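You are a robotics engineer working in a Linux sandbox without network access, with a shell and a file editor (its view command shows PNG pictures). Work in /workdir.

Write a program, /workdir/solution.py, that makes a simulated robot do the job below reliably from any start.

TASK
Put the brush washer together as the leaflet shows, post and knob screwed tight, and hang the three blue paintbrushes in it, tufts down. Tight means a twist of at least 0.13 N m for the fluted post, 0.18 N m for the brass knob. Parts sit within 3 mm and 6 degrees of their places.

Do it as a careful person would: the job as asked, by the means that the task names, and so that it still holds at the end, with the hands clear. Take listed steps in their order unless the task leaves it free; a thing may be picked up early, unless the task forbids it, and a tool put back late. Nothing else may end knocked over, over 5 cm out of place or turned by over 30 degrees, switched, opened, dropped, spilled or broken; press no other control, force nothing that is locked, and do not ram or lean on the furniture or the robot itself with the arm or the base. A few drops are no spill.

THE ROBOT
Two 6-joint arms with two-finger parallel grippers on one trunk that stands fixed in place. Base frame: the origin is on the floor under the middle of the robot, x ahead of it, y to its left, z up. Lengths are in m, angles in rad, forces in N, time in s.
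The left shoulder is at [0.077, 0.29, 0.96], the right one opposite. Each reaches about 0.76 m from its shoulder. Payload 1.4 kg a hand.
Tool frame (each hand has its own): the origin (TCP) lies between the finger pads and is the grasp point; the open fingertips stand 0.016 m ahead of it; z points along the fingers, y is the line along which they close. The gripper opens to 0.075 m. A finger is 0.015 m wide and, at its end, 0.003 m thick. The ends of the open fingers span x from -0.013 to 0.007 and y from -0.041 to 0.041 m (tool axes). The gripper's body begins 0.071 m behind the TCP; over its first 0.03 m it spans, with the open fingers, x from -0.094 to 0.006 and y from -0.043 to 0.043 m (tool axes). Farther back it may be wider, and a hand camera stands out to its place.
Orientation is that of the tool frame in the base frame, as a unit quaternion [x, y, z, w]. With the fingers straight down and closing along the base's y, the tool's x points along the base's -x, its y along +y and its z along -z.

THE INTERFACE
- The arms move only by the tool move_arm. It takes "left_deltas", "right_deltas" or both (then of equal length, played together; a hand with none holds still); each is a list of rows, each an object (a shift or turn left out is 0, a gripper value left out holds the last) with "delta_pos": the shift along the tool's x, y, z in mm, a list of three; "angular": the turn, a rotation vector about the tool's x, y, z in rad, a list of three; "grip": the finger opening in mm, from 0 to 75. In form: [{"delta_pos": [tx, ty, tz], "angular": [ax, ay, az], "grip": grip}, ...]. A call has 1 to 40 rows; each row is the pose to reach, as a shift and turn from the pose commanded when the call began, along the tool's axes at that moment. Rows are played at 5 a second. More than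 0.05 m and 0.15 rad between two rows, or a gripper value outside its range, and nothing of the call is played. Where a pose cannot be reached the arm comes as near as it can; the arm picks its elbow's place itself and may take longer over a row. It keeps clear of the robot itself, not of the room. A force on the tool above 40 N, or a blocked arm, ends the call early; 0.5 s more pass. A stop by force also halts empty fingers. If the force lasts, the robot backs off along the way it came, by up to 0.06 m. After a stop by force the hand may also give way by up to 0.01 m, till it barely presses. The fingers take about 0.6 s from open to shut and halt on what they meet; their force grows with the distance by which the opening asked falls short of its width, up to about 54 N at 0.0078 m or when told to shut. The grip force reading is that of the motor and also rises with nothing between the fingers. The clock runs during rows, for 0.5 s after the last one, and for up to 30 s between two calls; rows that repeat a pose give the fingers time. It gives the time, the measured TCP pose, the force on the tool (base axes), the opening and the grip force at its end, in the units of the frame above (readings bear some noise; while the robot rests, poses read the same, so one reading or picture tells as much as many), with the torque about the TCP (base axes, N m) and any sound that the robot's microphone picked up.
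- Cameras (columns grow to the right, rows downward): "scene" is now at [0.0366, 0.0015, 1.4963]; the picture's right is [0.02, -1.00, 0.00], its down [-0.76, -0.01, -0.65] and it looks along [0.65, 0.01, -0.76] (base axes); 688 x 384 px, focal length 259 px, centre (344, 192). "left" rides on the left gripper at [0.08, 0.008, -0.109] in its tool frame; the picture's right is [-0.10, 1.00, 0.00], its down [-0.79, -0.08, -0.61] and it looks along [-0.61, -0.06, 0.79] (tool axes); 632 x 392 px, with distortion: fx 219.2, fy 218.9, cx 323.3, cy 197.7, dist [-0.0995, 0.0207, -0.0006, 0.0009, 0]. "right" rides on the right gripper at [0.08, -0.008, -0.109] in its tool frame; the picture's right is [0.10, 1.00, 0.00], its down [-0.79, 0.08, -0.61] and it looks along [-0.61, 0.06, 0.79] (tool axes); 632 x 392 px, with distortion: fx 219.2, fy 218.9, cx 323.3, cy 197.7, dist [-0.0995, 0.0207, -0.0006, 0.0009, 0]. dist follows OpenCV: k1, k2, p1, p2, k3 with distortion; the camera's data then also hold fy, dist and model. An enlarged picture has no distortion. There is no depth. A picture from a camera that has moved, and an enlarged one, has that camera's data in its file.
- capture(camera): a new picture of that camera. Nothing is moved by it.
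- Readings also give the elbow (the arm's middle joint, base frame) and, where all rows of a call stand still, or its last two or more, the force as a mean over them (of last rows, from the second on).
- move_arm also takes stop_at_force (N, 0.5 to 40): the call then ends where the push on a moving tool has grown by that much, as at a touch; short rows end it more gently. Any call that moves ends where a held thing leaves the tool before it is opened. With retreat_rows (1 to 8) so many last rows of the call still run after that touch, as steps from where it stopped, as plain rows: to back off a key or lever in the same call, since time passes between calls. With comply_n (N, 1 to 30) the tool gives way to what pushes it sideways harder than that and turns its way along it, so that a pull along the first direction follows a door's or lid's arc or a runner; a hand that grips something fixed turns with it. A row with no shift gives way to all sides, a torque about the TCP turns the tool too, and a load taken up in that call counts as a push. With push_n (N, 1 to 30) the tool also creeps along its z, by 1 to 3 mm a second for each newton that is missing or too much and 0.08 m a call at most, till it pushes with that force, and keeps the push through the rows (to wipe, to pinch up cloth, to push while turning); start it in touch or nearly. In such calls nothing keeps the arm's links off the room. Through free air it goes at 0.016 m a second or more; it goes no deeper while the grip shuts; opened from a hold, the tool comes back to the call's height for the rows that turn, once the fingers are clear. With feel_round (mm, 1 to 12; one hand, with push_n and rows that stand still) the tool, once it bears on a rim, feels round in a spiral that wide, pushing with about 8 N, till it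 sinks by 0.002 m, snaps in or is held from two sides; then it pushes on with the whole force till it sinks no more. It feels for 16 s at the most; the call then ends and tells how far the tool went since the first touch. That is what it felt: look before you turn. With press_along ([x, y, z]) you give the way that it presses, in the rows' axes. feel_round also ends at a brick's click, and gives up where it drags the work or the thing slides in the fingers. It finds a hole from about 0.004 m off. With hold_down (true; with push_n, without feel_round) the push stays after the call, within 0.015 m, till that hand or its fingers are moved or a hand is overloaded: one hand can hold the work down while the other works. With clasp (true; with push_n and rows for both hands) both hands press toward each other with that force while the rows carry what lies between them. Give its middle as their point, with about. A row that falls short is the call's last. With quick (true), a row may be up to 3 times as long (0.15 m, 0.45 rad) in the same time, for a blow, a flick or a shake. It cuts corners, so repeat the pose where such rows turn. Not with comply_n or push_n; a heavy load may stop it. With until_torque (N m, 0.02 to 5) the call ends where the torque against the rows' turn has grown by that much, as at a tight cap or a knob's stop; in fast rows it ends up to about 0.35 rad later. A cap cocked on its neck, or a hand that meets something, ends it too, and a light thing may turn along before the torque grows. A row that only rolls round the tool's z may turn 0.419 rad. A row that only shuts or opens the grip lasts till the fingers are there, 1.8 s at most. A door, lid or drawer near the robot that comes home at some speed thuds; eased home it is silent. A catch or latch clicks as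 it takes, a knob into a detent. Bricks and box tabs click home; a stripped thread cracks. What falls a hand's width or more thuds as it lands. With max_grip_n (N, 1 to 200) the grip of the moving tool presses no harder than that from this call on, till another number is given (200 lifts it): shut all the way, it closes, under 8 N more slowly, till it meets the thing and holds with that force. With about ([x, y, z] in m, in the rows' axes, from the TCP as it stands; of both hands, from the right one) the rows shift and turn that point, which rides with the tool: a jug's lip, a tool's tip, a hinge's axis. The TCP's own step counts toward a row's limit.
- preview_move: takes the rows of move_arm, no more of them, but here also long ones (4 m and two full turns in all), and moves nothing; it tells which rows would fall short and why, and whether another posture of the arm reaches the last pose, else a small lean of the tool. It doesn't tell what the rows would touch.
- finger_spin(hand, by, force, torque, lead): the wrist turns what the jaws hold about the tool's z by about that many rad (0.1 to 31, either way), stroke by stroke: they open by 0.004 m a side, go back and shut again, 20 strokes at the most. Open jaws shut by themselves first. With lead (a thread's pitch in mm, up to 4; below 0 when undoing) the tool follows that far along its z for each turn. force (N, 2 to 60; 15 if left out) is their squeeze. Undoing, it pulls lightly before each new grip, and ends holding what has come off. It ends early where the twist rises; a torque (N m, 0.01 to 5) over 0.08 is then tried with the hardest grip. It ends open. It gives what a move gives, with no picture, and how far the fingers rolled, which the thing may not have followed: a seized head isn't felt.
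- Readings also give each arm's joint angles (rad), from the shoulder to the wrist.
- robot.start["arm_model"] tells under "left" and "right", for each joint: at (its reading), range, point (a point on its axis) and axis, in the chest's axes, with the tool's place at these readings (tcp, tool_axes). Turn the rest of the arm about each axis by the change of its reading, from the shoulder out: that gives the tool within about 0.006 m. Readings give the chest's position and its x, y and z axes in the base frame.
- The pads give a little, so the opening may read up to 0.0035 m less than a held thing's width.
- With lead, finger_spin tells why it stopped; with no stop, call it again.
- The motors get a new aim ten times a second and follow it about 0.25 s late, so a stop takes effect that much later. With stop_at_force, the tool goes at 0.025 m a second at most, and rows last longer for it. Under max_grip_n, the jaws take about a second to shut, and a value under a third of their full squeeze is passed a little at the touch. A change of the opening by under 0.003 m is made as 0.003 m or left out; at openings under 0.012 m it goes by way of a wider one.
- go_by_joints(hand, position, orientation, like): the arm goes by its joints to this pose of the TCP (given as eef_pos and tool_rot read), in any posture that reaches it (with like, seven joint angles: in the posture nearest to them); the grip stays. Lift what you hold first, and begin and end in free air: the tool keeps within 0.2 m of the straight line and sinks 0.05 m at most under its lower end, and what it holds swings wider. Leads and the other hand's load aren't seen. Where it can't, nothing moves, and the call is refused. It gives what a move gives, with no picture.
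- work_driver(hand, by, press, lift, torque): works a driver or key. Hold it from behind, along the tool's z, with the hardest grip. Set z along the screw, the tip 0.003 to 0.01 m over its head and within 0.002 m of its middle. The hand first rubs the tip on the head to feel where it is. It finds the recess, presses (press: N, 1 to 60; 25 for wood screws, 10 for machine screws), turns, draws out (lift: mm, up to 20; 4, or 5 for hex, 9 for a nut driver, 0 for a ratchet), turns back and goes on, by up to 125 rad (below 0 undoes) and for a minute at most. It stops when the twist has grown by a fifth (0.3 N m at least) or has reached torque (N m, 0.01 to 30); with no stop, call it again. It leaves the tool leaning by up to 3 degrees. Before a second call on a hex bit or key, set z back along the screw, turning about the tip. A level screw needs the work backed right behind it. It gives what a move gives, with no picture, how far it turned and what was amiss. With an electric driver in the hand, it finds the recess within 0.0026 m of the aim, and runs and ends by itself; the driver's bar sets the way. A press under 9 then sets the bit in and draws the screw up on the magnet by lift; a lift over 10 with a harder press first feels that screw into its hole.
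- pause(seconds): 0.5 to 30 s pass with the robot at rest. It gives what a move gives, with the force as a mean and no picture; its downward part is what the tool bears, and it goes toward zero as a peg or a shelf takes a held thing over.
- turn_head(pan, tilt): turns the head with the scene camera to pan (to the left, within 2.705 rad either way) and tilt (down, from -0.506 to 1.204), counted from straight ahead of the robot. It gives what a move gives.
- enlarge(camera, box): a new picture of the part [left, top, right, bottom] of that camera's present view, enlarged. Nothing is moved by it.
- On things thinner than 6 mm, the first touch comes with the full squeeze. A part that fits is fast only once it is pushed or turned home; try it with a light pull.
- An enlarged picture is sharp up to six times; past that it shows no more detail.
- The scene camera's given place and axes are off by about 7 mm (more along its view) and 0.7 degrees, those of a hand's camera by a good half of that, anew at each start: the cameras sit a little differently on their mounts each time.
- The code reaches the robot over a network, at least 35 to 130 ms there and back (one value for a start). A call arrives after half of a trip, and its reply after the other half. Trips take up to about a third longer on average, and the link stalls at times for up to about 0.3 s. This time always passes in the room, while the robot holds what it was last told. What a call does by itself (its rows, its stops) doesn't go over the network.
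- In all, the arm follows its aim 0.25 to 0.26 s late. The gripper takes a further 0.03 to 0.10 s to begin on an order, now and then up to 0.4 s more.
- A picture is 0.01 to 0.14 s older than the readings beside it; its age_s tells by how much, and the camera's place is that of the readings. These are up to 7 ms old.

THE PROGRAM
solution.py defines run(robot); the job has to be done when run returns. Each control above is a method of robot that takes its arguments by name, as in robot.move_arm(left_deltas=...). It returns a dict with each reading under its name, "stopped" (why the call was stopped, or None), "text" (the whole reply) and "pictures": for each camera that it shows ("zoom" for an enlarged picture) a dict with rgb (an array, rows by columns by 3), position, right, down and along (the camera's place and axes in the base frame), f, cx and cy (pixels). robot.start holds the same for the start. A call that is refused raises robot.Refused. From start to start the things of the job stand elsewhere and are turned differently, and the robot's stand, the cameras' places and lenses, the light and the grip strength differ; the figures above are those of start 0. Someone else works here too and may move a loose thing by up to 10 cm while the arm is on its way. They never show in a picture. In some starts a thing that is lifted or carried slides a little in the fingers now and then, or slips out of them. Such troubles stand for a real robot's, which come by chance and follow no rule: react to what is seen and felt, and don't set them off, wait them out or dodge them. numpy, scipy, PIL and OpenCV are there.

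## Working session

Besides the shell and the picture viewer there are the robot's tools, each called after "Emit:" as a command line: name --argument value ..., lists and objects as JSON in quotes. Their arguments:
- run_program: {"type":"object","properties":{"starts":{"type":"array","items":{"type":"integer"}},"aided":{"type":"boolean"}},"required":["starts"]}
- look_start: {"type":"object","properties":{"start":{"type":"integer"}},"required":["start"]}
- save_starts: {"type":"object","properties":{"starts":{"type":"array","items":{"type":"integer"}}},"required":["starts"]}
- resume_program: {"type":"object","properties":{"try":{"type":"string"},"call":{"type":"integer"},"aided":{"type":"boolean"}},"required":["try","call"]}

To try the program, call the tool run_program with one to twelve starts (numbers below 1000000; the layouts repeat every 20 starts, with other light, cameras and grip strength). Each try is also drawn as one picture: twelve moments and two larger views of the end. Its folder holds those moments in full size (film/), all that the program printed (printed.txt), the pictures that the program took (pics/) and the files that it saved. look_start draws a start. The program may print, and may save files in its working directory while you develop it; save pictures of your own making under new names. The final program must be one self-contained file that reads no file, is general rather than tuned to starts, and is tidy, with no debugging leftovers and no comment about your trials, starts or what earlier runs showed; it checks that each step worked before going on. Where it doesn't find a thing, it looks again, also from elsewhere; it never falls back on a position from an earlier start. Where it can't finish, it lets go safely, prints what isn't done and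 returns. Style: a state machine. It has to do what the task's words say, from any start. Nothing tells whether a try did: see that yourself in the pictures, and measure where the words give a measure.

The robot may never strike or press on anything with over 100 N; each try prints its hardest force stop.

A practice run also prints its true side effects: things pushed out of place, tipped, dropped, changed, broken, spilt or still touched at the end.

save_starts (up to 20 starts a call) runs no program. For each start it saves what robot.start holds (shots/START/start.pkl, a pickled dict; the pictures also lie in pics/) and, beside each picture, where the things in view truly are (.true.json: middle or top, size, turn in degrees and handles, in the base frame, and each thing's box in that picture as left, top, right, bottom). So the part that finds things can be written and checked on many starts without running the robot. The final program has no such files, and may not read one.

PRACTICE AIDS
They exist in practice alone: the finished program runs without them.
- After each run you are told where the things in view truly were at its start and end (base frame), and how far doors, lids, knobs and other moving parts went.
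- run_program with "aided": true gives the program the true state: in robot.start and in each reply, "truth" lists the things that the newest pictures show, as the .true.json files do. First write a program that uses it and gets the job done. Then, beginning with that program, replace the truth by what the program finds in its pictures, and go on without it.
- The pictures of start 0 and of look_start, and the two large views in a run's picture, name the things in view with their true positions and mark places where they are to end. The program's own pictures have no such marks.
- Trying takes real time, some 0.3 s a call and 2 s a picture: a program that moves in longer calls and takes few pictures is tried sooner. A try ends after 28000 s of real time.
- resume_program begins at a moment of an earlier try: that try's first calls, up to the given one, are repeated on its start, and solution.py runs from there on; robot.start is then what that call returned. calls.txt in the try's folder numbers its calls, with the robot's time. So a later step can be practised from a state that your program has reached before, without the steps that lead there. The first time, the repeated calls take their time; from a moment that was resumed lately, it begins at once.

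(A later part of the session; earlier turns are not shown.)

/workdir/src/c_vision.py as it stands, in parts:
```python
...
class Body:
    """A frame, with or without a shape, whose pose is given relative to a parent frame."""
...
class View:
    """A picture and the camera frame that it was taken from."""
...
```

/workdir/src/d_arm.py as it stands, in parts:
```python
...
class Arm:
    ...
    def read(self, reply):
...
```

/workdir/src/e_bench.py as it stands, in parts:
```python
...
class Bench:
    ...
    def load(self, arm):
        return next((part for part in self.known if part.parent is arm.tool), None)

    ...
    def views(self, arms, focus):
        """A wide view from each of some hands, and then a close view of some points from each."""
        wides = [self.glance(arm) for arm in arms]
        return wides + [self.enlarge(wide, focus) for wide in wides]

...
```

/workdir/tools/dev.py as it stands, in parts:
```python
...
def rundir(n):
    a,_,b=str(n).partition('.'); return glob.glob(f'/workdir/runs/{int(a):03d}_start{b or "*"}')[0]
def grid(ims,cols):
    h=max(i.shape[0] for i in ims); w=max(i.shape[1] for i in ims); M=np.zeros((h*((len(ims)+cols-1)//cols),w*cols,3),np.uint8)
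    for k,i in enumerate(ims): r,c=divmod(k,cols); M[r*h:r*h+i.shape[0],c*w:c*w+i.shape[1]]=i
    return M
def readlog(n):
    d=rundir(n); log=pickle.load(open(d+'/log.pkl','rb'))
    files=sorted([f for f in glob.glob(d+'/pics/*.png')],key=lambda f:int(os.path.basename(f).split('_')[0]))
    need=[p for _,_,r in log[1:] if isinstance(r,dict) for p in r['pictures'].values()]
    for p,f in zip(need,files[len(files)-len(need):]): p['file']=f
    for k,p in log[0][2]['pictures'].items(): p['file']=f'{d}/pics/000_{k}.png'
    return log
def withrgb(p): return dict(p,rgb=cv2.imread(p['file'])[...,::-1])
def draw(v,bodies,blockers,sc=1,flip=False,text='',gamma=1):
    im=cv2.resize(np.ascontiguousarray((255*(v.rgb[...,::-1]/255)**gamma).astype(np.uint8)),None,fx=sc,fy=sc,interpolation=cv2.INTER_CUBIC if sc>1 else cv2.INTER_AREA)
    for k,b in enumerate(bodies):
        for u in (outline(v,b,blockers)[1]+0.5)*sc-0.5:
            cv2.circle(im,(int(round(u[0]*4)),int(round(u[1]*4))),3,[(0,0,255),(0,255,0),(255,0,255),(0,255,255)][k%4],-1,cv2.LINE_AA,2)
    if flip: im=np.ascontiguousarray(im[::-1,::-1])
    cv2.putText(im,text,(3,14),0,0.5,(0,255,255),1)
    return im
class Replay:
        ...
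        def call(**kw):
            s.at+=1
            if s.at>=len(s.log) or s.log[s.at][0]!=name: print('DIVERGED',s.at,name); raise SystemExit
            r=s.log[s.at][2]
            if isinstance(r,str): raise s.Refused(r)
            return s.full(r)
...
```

```bash
cd /workdir; sed -n '/^\[57 /,/^\[62 /p' runs/018_start9/dbg.txt | grep -v 'fit.* sieve\[[^]]*\] sie:[0-9./]* [0-9.]*s' | cut -c1-420 | sed 's/  */ /g'; cat > tools/ov.py <<'E'
# ov.py run call... : the overview mosaics that ended at these calls
exec(open('/workdir/tools/dev.py').read())
def overview_at(n,k,head):
    log=readlog(n); a=k
    while log[a-1][0]=='enlarge': a-=1
    P=[(log[j][1]['box'],withrgb(log[j][2]['pictures']['zoom'])) for j in range(a,k+1)]
    rows=[[p for b,p in P if b[1]==t] for t in sorted({b[1] for b,p in P})]
    return View({**rows[0][0],'rgb':np.vstack([np.hstack([p['rgb'] for p in r]) for r in rows])},head)
if sys.argv[0].endswith('ov.py'):
    ims=[]
    for a in sys.argv[1:]:
        n,k=a.split(':'); k=int(k); s=[s for s in load(rundir(n)+'/views.pkl') if s.number==k][-1]; v=overview_at(n,k,Body(s.state[0]))
        ims.append(draw(v,[],[],.7,text=a))
    cv2.imwrite('/workdir/v/a.png',grid(ims,1))
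E
python3 tools/ov.py 18.9:57 18.15:985
```

```text
[57 93s] fit [57] scene[-0. -0.4 0. 0. -0. 0. ] boa:0.99/551 tru:0.99/216 pot:0.62/198 dis:0.95/107 kno:0.90/29 bru:0.85/68 bru:0.91/68 bru:0.90/67 pos:0.78/50 0.2s
[57 93s] choose sieve 7/0.46/68 -1/0.32/59 0/0.33/60 4/0.36/59 5/0.43/69
[57 93s] choose sieve 15/0.61/71 12/0.66/71 13/0.53/71 10/0.46/70 3/0.34/73 1/0.29/62 6/0.38/73 4/0.40/73 4/0.40/74 17/0.80/73 3/0.34/79 7/0.45/74 28/0.73/73 19/0.75/57 19/0.77/57 30/0.70/73 9/0.86/37 4/0.35/63 -2/0.21/64 4/0.41/66 9/0.60/47 16/0.62/47 17/0.62/47 6/0.33/63 13/0.63/70 10/0.48/70 11/0.56/71 6/0.62/70 19/0.96/28 19/0.97/29 18/0.93/28 2/0.33/46 12/0.79/29 13/0.86/30 1/0.30/37 -1/0.29/66 6/0.52/52 4/0.
[57 93s] FOUND sieve [434.8 126.79 786.95] [-0.8 -0.32 0.51] [(0.432, 0.127, 0.801, 95.0, 5)]
[59 114s] fit [59] tool[0.4 1.4 0.4 0. 0.2 0.2] boa:0.95/80 pot:0.50/103 dis:0.82/51 bru:0.70/46 bru:0.76/50 bru:0.79/52 sie:0.11/46 0.1s
[60 114s] choose sieve 22/0.31/254 8/0.29/253 21/0.31/254 7/0.26/250 11/0.31/252 6/0.26/245 3/0.24/246 5/0.25/250 -1/0.25/249 5/0.28/197
[60 114s] fit [57, 59, 60] tool[-0.3 0.3 0.4 0. 0.1 0. ] sieve[-0.1 -0. 0.2 -0. -0.1 -0.1] boa:0.98/658 pot:0.62/452 dis:0.92/136 kno:0.90/29 bru:0.82/207 bru:0.85/220 bru:0.85/219 pos:0.78/50 sie:0.32/223 0.4s
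[60 114s] TROUBLE search the sieve is not where it was
[60 114s] STATE recover sieve
[64 119s] STATE search sieve
[72 124s] fit [72] scene[-0. -0.2 -0. 0. -0. 0. ] boa:0.99/551 tru:0.99/216 pot:0.61/198 dis:0.96/107 kno:0.90/29 bru:0.88/68 bru:0.91/68 bru:0.90/67 pos:0.76/50 0.4s
[72 124s] choose sieve 7/0.44/68 1/0.34/59 1/0.32/60 3/0.32/59 5/0.43/69
[72 124s] choose sieve 15/0.66/71 12/0.66/71 12/0.63/71 10/0.45/69 6/0.40/73 2/0.32/62 5/0.38/73 12/0.62/55 15/0.74/73 17/0.78/73 6/0.42/74 7/0.43/73 28/0.71/73 19/0.82/57 17/0.68/57 30/0.70/73 5/0.40/63 4/0.45/65 4/0.36/66 4/0.31/65 9/0.60/47 -3/0.21/63 16/0.62/47 18/0.63/46 6/0.39/54 9/0.45/53 1/0.48/71 7/0.45/52 19/1.00/28 19/0.96/28 18/0.96/28 9/0.48/50 12/0.79/29 13/0.83/30 1/0.39/44 -1/0.47/61 6/0.52/52 3/0.
[72 124s] FOUND sieve [434.81 126.77 786.93] [-0.8 -0.32 0.5 ] [(0.432, 0.127, 0.801, 95.0, 5)]
[74 144s] fit [74] tool[ 0.1 0.1 -0.1 0.1 -0. 0. ] boa:0.94/79 pot:0.55/104 dis:0.85/52 bru:0.65/46 bru:0.74/50 bru:0.83/53 sie:0.13/45 0.1s
[75 144s] choose sieve 21/0.32/254 9/0.31/253 16/0.31/254 6/0.27/250 14/0.33/252 12/0.32/247 3/0.27/254 -1/0.23/258 1/0.26/242 4/0.29/233
[75 144s] fit [72, 74, 75] tool[-0.3 0.3 0.1 -0. -0. -0. ] sieve[-0.7 -0.2 0.9 0.1 -0.6 -0.2] boa:0.99/660 pot:0.64/451 dis:0.92/135 kno:0.90/29 bru:0.84/207 bru:0.85/220 bru:0.84/218 pos:0.76/50 sie:0.29/225 0.4s
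[75 144s] TROUBLE search the sieve is not where it was
[75 144s] STATE recover sieve
[79 150s] STATE search sieve
[87 155s] fit [87] scene[-0. -0.1 -0. 0. -0. 0. ] boa:0.99/551 tru:0.99/216 pot:0.61/198 dis:0.96/107 kno:0.93/29 bru:0.88/68 bru:0.93/68 bru:0.90/67 pos:0.78/50 0.2s
[87 155s] choose sieve 7/0.49/68 2/0.34/59 1/0.28/60 4/0.36/59 5/0.48/69
[87 155s] choose sieve 16/0.64/71 9/0.46/71 13/0.63/71 10/0.45/69 5/0.42/73 2/0.32/62 5/0.39/73 3/0.35/73 6/0.41/74 16/0.78/73 6/0.41/74 13/0.59/73 28/0.71/73 20/0.81/57 18/0.74/57 28/0.70/73 3/0.38/63 4/0.41/66 4/0.45/66 3/0.33/63 9/0.60/47 16/0.62/47 17/0.62/47 -5/0.14/63 9/0.48/53 9/0.43/53 7/0.51/52 -4/0.19/78 19/0.96/28 19/0.96/29 18/0.96/28 1/0.30/46 12/0.79/29 13/0.86/30 0/0.33/45 -1/0.33/62 6/0.52/52 3/0.3
[87 155s] FOUND sieve [435.02 126.93 786.57] [-0.8 -0.33 0.51] [(0.432, 0.127, 0.801, 95.0, 5)]
[89 176s] fit [89] tool[-0.1 -1.7 -0.1 0. 0. -0.1] boa:0.95/79 pot:0.50/102 dis:0.87/52 bru:0.67/46 bru:0.76/50 bru:0.75/53 sie:0.20/44 0.1s
[90 176s] choose sieve 16/0.30/252 10/0.31/252 19/0.28/253 9/0.28/249 11/0.32/252 7/0.28/244 5/0.26/254 6/0.28/254 -4/0.21/261 11/0.30/179
[90 176s] fit [87, 89, 90] tool[ 0. 0. 0.2 -0. 0. -0. ] sieve[ 0. -0. 0.1 -0. 0. 0. ] boa:0.99/659 pot:0.62/456 dis:0.93/134 kno:0.93/29 bru:0.85/207 bru:0.84/220 bru:0.84/219 pos:0.78/50 sie:0.29/222 0.4s
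[90 176s] TROUBLE search the sieve is not where it was
[90 176s] STATE recover sieve
[94 182s] STATE search sieve
[102 186s] fit [102] scene[ 0. -0.1 -0. 0. 0. 0. ] boa:0.99/551 tru:0.99/216 pot:0.61/198 dis:0.95/107 kno:0.93/29 bru:0.87/68 bru:0.90/68 bru:0.91/67 pos:0.74/50 0.2s
[102 186s] choose sieve 12/0.55/69 0/0.29/68 1/0.32/59 3/0.32/59 5/0.48/69
[102 186s] choose sieve 15/0.64/71 12/0.69/71 11/0.60/71 12/0.60/71 3/0.36/73 2/0.34/62 6/0.38/73 4/0.36/73 5/0.40/74 20/0.68/73 3/0.34/80 5/0.42/64 28/0.73/73 19/0.75/57 16/0.63/57 30/0.72/73 10/0.82/38 10/0.80/37 4/0.37/63 4/0.46/65 9/0.60/47 16/0.62/47 18/0.63/46 14/0.57/47 12/0.68/71 12/0.46/71 10/0.55/69 9/0.48/53 19/1.00/28 19/0.96/28 18/0.96/28 2/0.35/46 12/0.79/29 13/0.86/30 2/0.34/44 -3/0.25/57 5/0.50/52 
[102 186s] FOUND sieve [434.82 126.76 786.9 ] [-0.8 -0.32 0.5 ] [(0.432, 0.127, 0.801, 95.0, 5)]
[104 209s] fit [104] tool[ 0.4 1.1 -0.3 0. -0. 0.1] boa:0.94/81 pot:0.51/103 dis:0.83/53 bru:0.67/46 bru:0.72/50 bru:0.79/53 sie:0.22/45 0.1s
[105 209s] choose sieve 23/0.33/254 8/0.32/252 21/0.31/254 10/0.28/249 12/0.30/253 8/0.27/250 6/0.26/254 4/0.26/233 10/0.34/175 7/0.31/185
[105 209s] fit [102, 104, 105] tool[-0.2 0.3 0.2 -0. -0. 0.1] sieve[-0. -0. 0.1 -0. 0. -0. ] boa:0.99/660 pot:0.62/457 dis:0.90/139 kno:0.93/29 bru:0.83/208 bru:0.81/221 bru:0.84/221 pos:0.74/50 sie:0.32/223 0.4s
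[105 209s] TROUBLE search the sieve is not where it was
[105 209s] STATE recover sieve
[109 214s] STATE search sieve
[117 219s] fit [117] scene[ 0. -0. 0. 0. 0. 0.] boa:0.99/551 tru:0.99/216 pot:0.60/198 dis:0.96/107 kno:0.93/29 bru:0.87/68 bru:0.90/68 bru:0.90/67 pos:0.76/50 0.2s
[117 219s] choose sieve 7/0.46/68 1/0.28/60 -0/0.32/59 3/0.36/59 5/0.48/69
[117 219s] fit [117] sieve[ 0.3 -0.1 0. -0.2 -1.2 0.9] 0.0s
[117 219s] fit [117] sieve[ 2.3 0.1 1. 0.4 1.9 -1.6] 0.0s
[117 219s] choose sieve 15/0.62/71 13/0.70/71 13/0.63/71 11/0.60/71 4/0.39/73 5/0.38/73 2/0.31/62 6/0.47/73 5/0.45/74 17/0.81/73 1/0.24/87 0/0.26/78 27/0.71/73 20/0.82/57 16/0.62/57 29/0.71/73 2/0.30/63 0/0.00/41 0/0.00/39 5/0.42/66 9/0.55/47 -2/0.28/62 -2/0.22/87 16/0.62/47 3/0.76/40 8/0.43/53 10/0.46/53 7/0.49/52 19/1.00/28 19/0.96/28 18/0.96/28 2/0.33/46 12/0.79/29 13/0.83/30 -1/0.27/45 -1/0.14/61 6/0.50/52 3/0
[117 219s] FOUND sieve [435.09 126.84 786.44] [-0.8 -0.32 0.51] [(0.432, 0.127, 0.801, 95.0, 5)]
[119 240s] fit [119] tool[ 0.1 -1.1 -0.1 -0.1 0. -0. ] boa:0.95/80 pot:0.53/101 dis:0.83/52 bru:0.63/46 bru:0.72/50 bru:0.72/53 sie:0.18/45 0.1s
[120 240s] choose sieve 22/0.32/253 10/0.29/252 18/0.30/253 7/0.27/250 11/0.32/252 10/0.34/247 3/0.25/254 5/0.26/245 1/0.25/269 2/0.27/235
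[120 240s] fit [117, 119, 120] tool[-0.3 0.3 0.1 -0. -0. -0.1] sieve[-0.3 -0.1 0.3 -0.2 -0.2 -0.4] boa:0.99/658 pot:0.61/455 dis:0.92/136 kno:0.93/29 bru:0.84/207 bru:0.83/219 bru:0.84/219 pos:0.76/50 sie:0.31/222 0.5s
[120 240s] TROUBLE search the sieve is not where it was
[120 240s] STATE recover sieve
[124 246s] STATE search sieve
[132 250s] fit [132] scene[-0. -0. -0. 0. -0. -0.] boa:0.99/551 tru:0.99/216 pot:0.63/198 dis:0.96/107 kno:0.90/29 bru:0.91/68 bru:0.90/68 bru:0.90/67 pos:0.74/50 0.2s
[132 250s] choose sieve 7/0.49/68 1/0.32/60 1/0.32/59 4/0.36/59 5/0.43/69
[132 250s] fit [132] sieve[ 0.5 -0.1 0.1 -0.3 -0.1 1.1] 0.0s
[132 250s] choose sieve 15/0.62/71 13/0.69/71 13/0.63/71 11/0.63/70 4/0.36/73 2/0.27/62 4/0.40/73 11/0.56/55 2/0.37/74 17/0.79/73 7/0.43/73 6/0.45/74 27/0.69/73 19/0.75/57 19/0.75/57 29/0.71/73 0/0.00/39 3/0.37/63 4/0.48/66 3/0.43/65 9/0.57/47 16/0.62/47 18/0.62/47 17/0.62/47 1/0.58/71 8/0.42/53 9/0.45/53 -1/0.21/78 19/1.00/28 19/0.96/29 18/0.96/28 2/0.32/47 12/0.79/29 13/0.86/30 0/0.36/45 -1/0.21/61 6/0.53/52 4/0
[132 250s] FOUND sieve [435.03 126.81 786.53] [-0.8 -0.32 0.51] [(0.432, 0.127, 0.801, 95.0, 5)]
[134 273s] fit [134] tool[ 0.3 0.4 0.1 0. -0.1 0. ] boa:0.94/82 pot:0.50/101 dis:0.79/53 bru:0.70/46 bru:0.70/50 bru:0.77/53 sie:0.18/45 0.1s
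[135 273s] choose sieve 14/0.32/255 10/0.27/252 14/0.30/254 5/0.27/251 13/0.32/252 9/0.32/248 5/0.25/254 6/0.25/253 -2/0.22/260 8/0.32/177
[135 273s] fit [132, 134, 135] tool[-0.3 0.5 0.2 -0. -0. -0. ] sieve[ 0.4 0.3 -0.4 0.7 0.1 1.3] boa:0.99/657 pot:0.64/457 dis:0.91/140 kno:0.90/29 bru:0.84/208 bru:0.82/221 bru:0.84/220 pos:0.74/50 sie:0.29/225 0.4s
[135 273s] TROUBLE search the sieve is not where it was
[135 273s] STATE recover sieve
[139 278s] STATE search sieve
[147 283s] fit [147] scene[-0. 0. -0. -0. -0. 0.] boa:0.99/551 tru:0.99/216 pot:0.61/198 dis:0.97/107 kno:0.90/29 bru:0.87/68 bru:0.88/68 bru:0.91/67 pos:0.74/50 0.2s
[147 283s] choose sieve 7/0.49/68 2/0.39/59 1/0.32/60 4/0.36/59 5/0.45/69
[147 283s] choose sieve 15/0.64/71 9/0.47/71 11/0.58/71 11/0.64/71 6/0.43/73 5/0.37/62 5/0.39/73 4/0.38/73 4/0.45/74 17/0.80/73 5/0.38/74 4/0.38/64 28/0.71/73 20/0.81/57 17/0.67/57 30/0.72/73 4/0.32/63 3/0.45/66 4/0.39/66 4/0.32/66 9/0.57/47 16/0.62/47 -3/0.24/63 18/0.62/47 7/0.44/54 9/0.48/53 -2/0.24/78 7/0.45/52 19/1.00/28 19/0.96/28 18/0.96/28 2/0.35/46 12/0.79/29 13/0.86/30 -1/0.31/45 -2/0.15/61 7/0.48/52 4/0.
[147 283s] FOUND sieve [434.85 126.76 786.86] [-0.8 -0.32 0.5 ] [(0.432, 0.127, 0.801, 95.0, 5)]
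[149 304s] fit [149] tool[-0.3 -1.5 -0.4 0.1 0.1 -0.1] boa:0.94/80 pot:0.53/101 dis:0.87/52 bru:0.67/46 bru:0.70/50 bru:0.75/51 sie:0.24/45 0.1s
[150 304s] choose sieve 22/0.32/253 10/0.32/251 20/0.33/253 4/0.26/250 10/0.29/252 8/0.31/245 4/0.25/253 3/0.24/236 -3/0.24/259 -3/0.23/245
[150 304s] fit [147, 149, 150] tool[ 0.1 -0.1 0. -0. 0. -0.1] sieve[-0.1 -0. 0.1 0. 0.1 0.1] boa:0.99/661 pot:0.62/460 dis:0.92/133 kno:0.93/29 bru:0.85/208 bru:0.83/219 bru:0.84/219 pos:0.74/50 sie:0.34/223 0.4s
[150 304s] TROUBLE search the sieve is not where it was
[150 304s] STATE recover sieve
[154 309s] STATE search sieve
[162 314s] fit [162] scene[-0. -0. 0. 0. 0. 0.] boa:0.99/551 tru:0.99/216 pot:0.61/198 dis:0.96/107 kno:0.93/29 bru:0.88/68 bru:0.93/68 bru:0.90/67 pos:0.76/50 0.2s
[162 314s] choose sieve 12/0.53/69 1/0.25/68 0/0.34/59 1/0.28/60 6/0.45/69
[162 314s] choose sieve 15/0.61/71 11/0.61/71 12/0.52/71 11/0.56/71 4/0.34/73 5/0.38/73 4/0.39/62 11/0.62/55 5/0.43/74 17/0.80/73 -2/0.24/79 0/0.32/87 29/0.73/73 19/0.82/57 17/0.68/57 28/0.71/73 3/0.80/40 4/0.38/63 3/1.00/37 4/0.48/65 9/0.57/47 16/0.62/47 18/0.63/46 -3/0.21/63 5/0.55/71 5/0.53/69 8/0.47/53 10/0.47/53 19/0.96/28 19/0.97/29 18/0.93/28 2/0.33/46 12/0.79/29 13/0.86/30 1/0.34/44 -1/0.36/61 6/0.48/52 4/
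[162 314s] FOUND sieve [434.95 126.85 786.69] [-0.8 -0.33 0.51] [(0.432, 0.127, 0.801, 95.0, 5)]
[164 336s] fit [164] tool[ 0.6 0.8 -0.1 0.1 -0.1 0.1] boa:0.94/81 pot:0.52/103 dis:0.80/55 bru:0.72/46 bru:0.76/50 bru:0.87/52 sie:0.14/44 0.1s
[165 336s] choose sieve 23/0.32/254 11/0.29/252 20/0.31/254 7/0.27/250 11/0.31/254 4/0.24/248 -1/0.27/255 5/0.26/247 1/0.25/261 11/0.34/173
[165 336s] fit [162, 164, 165] tool[-0.1 0.3 0.1 -0. -0. 0.1] sieve[-0. -0. 0.1 -0.1 0. -0.1] boa:0.99/659 pot:0.63/456 dis:0.93/138 kno:0.93/29 bru:0.86/208 bru:0.85/222 bru:0.84/220 pos:0.76/50 sie:0.33/221 0.4s
[165 336s] TROUBLE search the sieve is not where it was
[165 336s] STATE recover sieve
[169 341s] STATE search sieve
[177 346s] fit [177] scene[ 0. -0. 0. 0. 0. -0.] boa:0.99/551 tru:0.99/216 pot:0.62/198 dis:0.95/107 kno:0.93/29 bru:0.85/68 bru:0.90/68 bru:0.91/67 pos:0.78/50 0.2s
[177 346s] choose sieve 7/0.49/68 1/0.35/60 -1/0.31/59 3/0.34/59 5/0.48/69
[177 346s] fit [177] sieve[ 0.7 -0. 0.2 -0.4 0.6 1.4] 0.0s
[177 346s] choose sieve 15/0.62/71 13/0.69/71 13/0.52/71 9/0.49/59 5/0.37/73 4/0.35/73 2/0.32/62 6/0.39/73 5/0.41/74 16/0.73/73 -1/0.27/79 5/0.47/74 28/0.71/73 19/0.81/57 17/0.68/57 29/0.71/73 4/0.37/63 0/0.00/39 -1/0.28/85 3/0.45/66 9/0.60/47 16/0.62/47 -3/0.10/63 18/0.63/46 2/0.33/71 5/0.39/54 9/0.50/53 -1/0.25/78 19/1.00/28 19/0.96/28 18/0.93/28 1/0.28/46 12/0.79/29 13/0.86/30 1/0.34/44 -2/0.33/57 6/0.55/52 4/0
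[177 346s] FOUND sieve [435.03 126.8 786.56] [-0.8 -0.32 0.51] [(0.432, 0.127, 0.801, 95.0, 5)]
[179 368s] fit [179] tool[ 0. 0.3 -0.5 0. 0.1 0. ] boa:0.95/79 pot:0.54/103 dis:0.84/51 bru:0.67/46 bru:0.74/50 bru:0.79/53 sie:0.13/45 0.1s
[180 368s] choose sieve 21/0.32/254 11/0.31/252 13/0.31/254 9/0.29/250 17/0.29/254 9/0.28/248 6/0.25/253 0/0.25/257 -3/0.29/232 7/0.28/181
[180 368s] fit [177, 179, 180] tool[-0.1 0.2 0.3 -0. 0.1 -0. ] sieve[-0.3 -0.1 0.5 -0.1 -0.1 -0.2] boa:0.99/659 pot:0.64/455 dis:0.91/136 kno:0.93/29 bru:0.84/207 bru:0.84/220 bru:0.84/219 pos:0.78/50 sie:0.30/225 0.4s
[180 368s] TROUBLE search the sieve is not where it was
[180 368s] STATE recover sieve
[184 373s] STATE search sieve
[192 378s] fit [192] scene[ 0. 0. -0. -0. 0. -0.] boa:0.99/551 tru:0.99/216 pot:0.61/198 dis:0.96/107 kno:0.93/29 bru:0.84/68 bru:0.91/68 bru:0.91/67 pos:0.76/50 0.2s
[192 378s] choose sieve 6/0.46/68 1/0.34/59 3/0.32/59 1/0.30/60 5/0.48/69
[192 378s] choose sieve 15/0.59/71 13/0.66/71 14/0.53/71 10/0.57/69 2/0.38/73 0/0.31/62 6/0.42/73 4/0.39/73 3/0.43/74 16/0.78/73 4/0.44/74 5/0.43/73 28/0.71/73 20/0.84/57 18/0.74/57 30/0.72/73 3/0.32/63 4/0.41/66 4/0.39/66 4/0.33/63 9/0.57/47 16/0.62/47 18/0.62/47 -3/0.16/63 5/0.41/54 9/0.48/53 7/0.49/52 11/0.47/55 19/1.00/28 19/0.96/29 18/0.93/28 3/0.39/46 12/0.79/29 13/0.86/30 1/0.30/44 -1/0.21/62 7/0.55/52 3/0.
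[192 378s] FOUND sieve [434.82 126.75 786.9 ] [-0.8 -0.32 0.5 ] [(0.432, 0.127, 0.801, 95.0, 5)]
[194 400s] fit [194] tool[ 0.1 -0.5 0.3 -0.1 -0. 0. ] boa:0.95/80 pot:0.47/101 dis:0.82/51 bru:0.70/46 bru:0.72/50 bru:0.77/52 sie:0.16/45 0.1s
[195 400s] choose sieve 21/0.31/253 11/0.31/252 19/0.31/253 7/0.24/250 10/0.31/252 9/0.30/246 5/0.28/254 4/0.26/253 9/0.34/177 12/0.33/175
[195 400s] fit [192, 194, 195] tool[-0.2 0.2 0.2 -0. -0. 0. ] sieve[-0.2 -0.1 0.3 -0.1 0. -0.2] boa:0.99/659 pot:0.62/458 dis:0.90/138 kno:0.93/29 bru:0.82/207 bru:0.84/220 bru:0.84/220 pos:0.76/50 sie:0.30/222 0.5s
[195 400s] TROUBLE search the sieve is not where it was
[195 400s] STATE recover sieve
[199 405s] STATE search sieve
[207 410s] fit [207] scene[ 0. 0. 0. -0. 0. 0.] boa:0.99/551 tru:0.99/216 pot:0.60/198 dis:0.96/107 kno:0.93/29 bru:0.90/68 bru:0.90/68 bru:0.90/67 pos:0.76/50 0.2s
[207 410s] choose sieve 7/0.44/68 1/0.28/60 0/0.34/59 3/0.34/59 5/0.43/69
[207 410s] choose sieve 15/0.59/71 10/0.47/71 12/0.61/71 11/0.57/71 4/0.42/73 6/0.36/73 5/0.37/62 11/0.56/55 5/0.49/74 19/0.63/73 2/0.35/74 4/0.41/73 28/0.72/73 19/0.82/57 17/0.68/57 30/0.72/73 3/0.30/63 5/0.42/66 3/0.42/66 3/0.33/63 9/0.60/47 16/0.62/47 -5/0.24/63 18/0.63/46 8/0.44/53 10/0.46/54 7/0.45/52 -4/0.18/78 19/1.00/28 19/0.96/29 18/0.96/28 5/0.46/46 12/0.79/29 13/0.86/30 0/0.37/45 -1/0.08/63 6/0.52/52 4/
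[207 410s] FOUND sieve [434.94 126.79 786.72] [-0.8 -0.32 0.51] [(0.432, 0.127, 0.801, 95.0, 5)]
[209 433s] fit [209] tool[ 0.1 -0.4 -0.3 0.1 -0. -0. ] boa:0.94/82 pot:0.53/99 dis:0.84/58 bru:0.73/45 bru:0.74/50 bru:0.76/51 sie:0.07/44 0.1s
[210 433s] choose sieve 20/0.31/251 10/0.29/250 19/0.31/251 8/0.28/248 19/0.30/251 5/0.26/245 2/0.21/248 8/0.28/251 -4/0.23/252 10/0.31/181
[210 433s] fit [207, 209, 210] tool[-0.2 0.1 0.1 -0. -0. -0. ] sieve[-0.3 -0.1 0.3 -0. -0.2 -0.1] boa:0.99/659 pot:0.64/452 dis:0.91/138 kno:0.93/29 bru:0.85/206 bru:0.84/219 bru:0.86/216 pos:0.74/50 sie:0.30/223 0.5s
[210 433s] TROUBLE search the sieve is not where it was
[210 433s] STATE recover sieve
[214 439s] STATE search sieve
[222 444s] fit [222] scene[-0. -0. -0. 0. -0. 0.] boa:0.99/551 tru:0.99/216 pot:0.61/198 dis:0.97/107 kno:0.93/29 bru:0.87/68 bru:0.91/68 bru:0.91/67 pos:0.72/50 0.2s
[222 444s] choose sieve 7/0.44/68 2/0.34/59 1/0.30/60 3/0.34/59 5/0.43/69
[222 444s] choose sieve 15/0.59/71 11/0.52/71 12/0.61/71 12/0.59/59 3/0.31/73 4/0.39/62 12/0.64/55 5/0.38/73 5/0.43/74 19/0.65/73 4/0.44/74 6/0.42/73 29/0.74/73 20/0.79/57 17/0.65/57 29/0.71/73 3/0.37/63 3/0.46/66 4/0.39/66 5/0.33/63 8/0.56/47 -3/0.26/88 16/0.62/47 18/0.62/47 9/0.46/53 5/0.39/54 1/0.55/71 -4/0.14/78 19/0.96/28 19/0.96/28 18/0.96/28 2/0.30/46 12/0.79/29 13/0.86/30 -2/0.24/45 -0/0.53/61 6/0.49/52 3/
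[222 444s] FOUND sieve [435.01 126.88 786.59] [-0.8 -0.33 0.51] [(0.432, 0.127, 0.801, 95.0, 5)]
[224 465s] fit [224] tool[ 0.1 -0.2 -0.1 0. 0. 0. ] boa:0.94/79 pot:0.56/101 dis:0.85/52 bru:0.65/46 bru:0.68/50 bru:0.75/53 sie:0.18/44 0.1s
[225 465s] choose sieve 16/0.29/253 11/0.33/251 15/0.30/252 5/0.24/250 15/0.31/251 7/0.26/245 2/0.26/253 5/0.28/253 -0/0.21/259 11/0.34/171
[225 465s] fit [222, 224, 225] tool[-0.2 0.3 0.2 -0. 0. -0.1] sieve[-0.4 -0.1 0.4 -0.1 -0.2 -0.3] boa:0.99/658 pot:0.63/453 dis:0.93/135 kno:0.93/29 bru:0.83/207 bru:0.84/220 bru:0.84/219 pos:0.72/50 sie:0.29/221 0.4s
[225 465s] TROUBLE search the sieve is not where it was
[225 465s] STATE recover sieve
[229 471s] STATE search sieve
[237 476s] fit [237] scene[-0. 0. 0. 0. -0. -0.] boa:0.99/551 tru:0.99/216 pot:0.59/198 dis:0.96/107 kno:0.93/29 bru:0.87/68 bru:0.90/68 bru:0.90/67 pos:0.82/50 0.2s
[237 476s] choose sieve 12/0.55/69 2/0.31/68 2/0.36/59 1/0.30/60 5/0.45/69
[237 476s] choose sieve 15/0.61/71 12/0.66/71 14/0.56/71 10/0.45/69 6/0.42/73 5/0.37/62 5/0.33/73 5/0.39/73 2/0.37/74 17/0.80/73 2/0.31/80 0/0.32/74 29/0.73/73 19/0.79/57 17/0.70/57 29/0.71/73 10/0.85/38 9/0.84/40 4/0.35/63 -2/0.28/80 9/0.57/47 1/0.30/87 16/0.62/47 18/0.62/47 14/0.64/71 12/0.65/71 12/0.48/71 6/0.43/54 19/1.00/28 19/0.96/28 18/0.93/28 4/0.43/46 13/0.80/29 13/0.86/30 1/0.34/45 -3/0.09/58 6/0.53/52 3
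[237 476s] FOUND sieve [434.98 126.8 786.59] [-0.8 -0.32 0.51] [(0.432, 0.127, 0.801, 95.0, 5)]
[239 498s] fit [239] tool[ 0.1 -0.2 -0.2 -0. 0. 0. ] boa:0.94/80 pot:0.41/100 dis:0.82/51 bru:0.70/46 bru:0.76/50 bru:0.71/51 sie:0.20/45 0.1s
[240 498s] choose sieve 21/0.30/254 8/0.29/253 21/0.31/254 7/0.24/249 11/0.31/252 7/0.30/249 4/0.27/254 4/0.26/254 -0/0.23/263 8/0.31/185
[240 498s] fit [237, 239, 240] tool[-0. 0.2 0.1 -0. 0. 0. ] sieve[-0.2 -0.1 0.2 -0.2 0.1 -0.3] boa:0.99/658 pot:0.61/459 dis:0.91/137 kno:0.93/29 bru:0.84/207 bru:0.83/221 bru:0.83/220 pos:0.82/50 sie:0.31/223 0.5s
[240 498s] TROUBLE search the sieve is not where it was
[240 498s] STATE recover sieve
[244 503s] STATE search sieve
[252 508s] fit [252] scene[-0. 0. -0. -0. -0. -0.] boa:0.99/551 tru:0.99/216 pot:0.60/198 dis:0.96/107 kno:0.90/29 bru:0.88/68 bru:0.90/68 bru:0.91/67 pos:0.74/50 0.2s
[252 508s] choose sieve 6/0.49/68 10/0.55/69 4/0.37/59 2/0.37/59 5/0.48/69
[252 508s] choose sieve 15/0.61/71 12/0.66/71 13/0.52/71 11/0.54/70 4/0.33/73 2/0.32/62 4/0.41/73 11/0.56/55 4/0.37/74 17/0.83/73 4/0.49/74 -2/0.24/81 27/0.71/73 20/0.79/57 17/0.68/57 29/0.71/73 2/0.37/63 2/0.43/67 5/0.48/66 4/0.27/66 9/0.57/47 16/0.62/47 18/0.62/47 -2/0.30/64 10/0.47/53 6/0.43/54 4/0.74/71 11/0.49/54 19/1.00/28 19/0.96/29 18/0.96/28 2/0.37/46 12/0.79/29 13/0.86/30 -1/0.20/62 0/0.27/45 4/0.45/52 3
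[252 508s] FOUND sieve [435.13 126.85 786.38] [-0.8 -0.32 0.51] [(0.432, 0.127, 0.801, 95.0, 5)]
[254 532s] fit [254] tool[ 0.3 0. -0.4 0.1 0. 0.1] boa:0.95/82 pot:0.55/97 dis:0.82/55 bru:0.67/46 bru:0.70/50 bru:0.73/52 sie:0.16/45 0.1s
[255 532s] choose sieve 21/0.31/253 8/0.30/252 18/0.29/253 8/0.30/249 11/0.30/252 7/0.28/245 4/0.27/256 4/0.25/253 -1/0.25/255 11/0.31/181
[255 532s] fit [252, 254, 255] tool[-0.2 0.3 0.3 0. 0.1 -0. ] sieve[-0.4 -0.1 0.5 -0.2 -0.1 -0.4] boa:0.98/660 pot:0.63/457 dis:0.94/138 kno:0.90/29 bru:0.85/207 bru:0.83/221 bru:0.85/220 pos:0.76/50 sie:0.31/223 0.5s
[255 532s] TROUBLE search the sieve is not where it was
[255 532s] STATE recover sieve
[259 537s] STATE search sieve
[267 542s] fit [267] scene[ 0. 0. 0. -0. 0. -0.] boa:0.99/551 tru:0.99/216 pot:0.59/198 dis:0.96/107 kno:0.93/29 bru:0.90/68 bru:0.90/68 bru:0.90/67 pos:0.76/50 0.2s
[267 542s] choose sieve 6/0.44/68 1/0.33/60 2/0.34/59 3/0.34/59 5/0.48/69
[267 542s] choose sieve 15/0.61/71 12/0.67/71 12/0.61/71 10/0.57/70 2/0.36/73 5/0.39/62 3/0.31/61 12/0.62/55 3/0.35/74 20/0.68/73 11/0.53/73 6/0.44/74 28/0.71/73 19/0.77/57 17/0.70/57 28/0.71/73 4/0.38/63 4/0.38/66 4/0.26/65 4/0.36/66 9/0.60/47 16/0.62/47 -4/0.12/62 18/0.63/47 7/0.43/54 1/0.57/71 9/0.46/53 7/0.42/53 19/1.00/28 19/0.97/29 18/0.93/28 2/0.33/46 12/0.79/29 13/0.86/30 0/0.34/44 -1/0.27/62 6/0.50/52 3/0
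[267 542s] FOUND sieve [435.11 126.83 786.42] [-0.8 -0.32 0.51] [(0.432, 0.127, 0.801, 95.0, 5)]
[269 564s] fit [269] tool[ 0.2 -0.5 -0. -0. -0. 0. ] boa:0.95/81 pot:0.50/102 dis:0.79/53 bru:0.70/46 bru:0.72/50 bru:0.79/53 sie:0.09/45 0.1s
[270 564s] choose sieve 23/0.32/254 9/0.31/253 17/0.28/254 6/0.26/251 13/0.31/252 7/0.30/247 3/0.23/253 4/0.24/253 1/0.25/260 -6/0.21/251
[270 564s] fit [267, 269, 270] tool[-0.2 0.1 0.2 -0. -0. 0. ] sieve[-0.1 -0.1 0.2 -0.1 -0. -0.1] boa:0.99/659 pot:0.61/456 dis:0.92/133 kno:0.93/29 bru:0.84/207 bru:0.83/220 bru:0.84/219 pos:0.76/50 sie:0.32/222 0.4s
[270 564s] TROUBLE search the sieve is not where it was
[270 564s] STATE give_up sieve
[270 564s] STATE recover sieve
```

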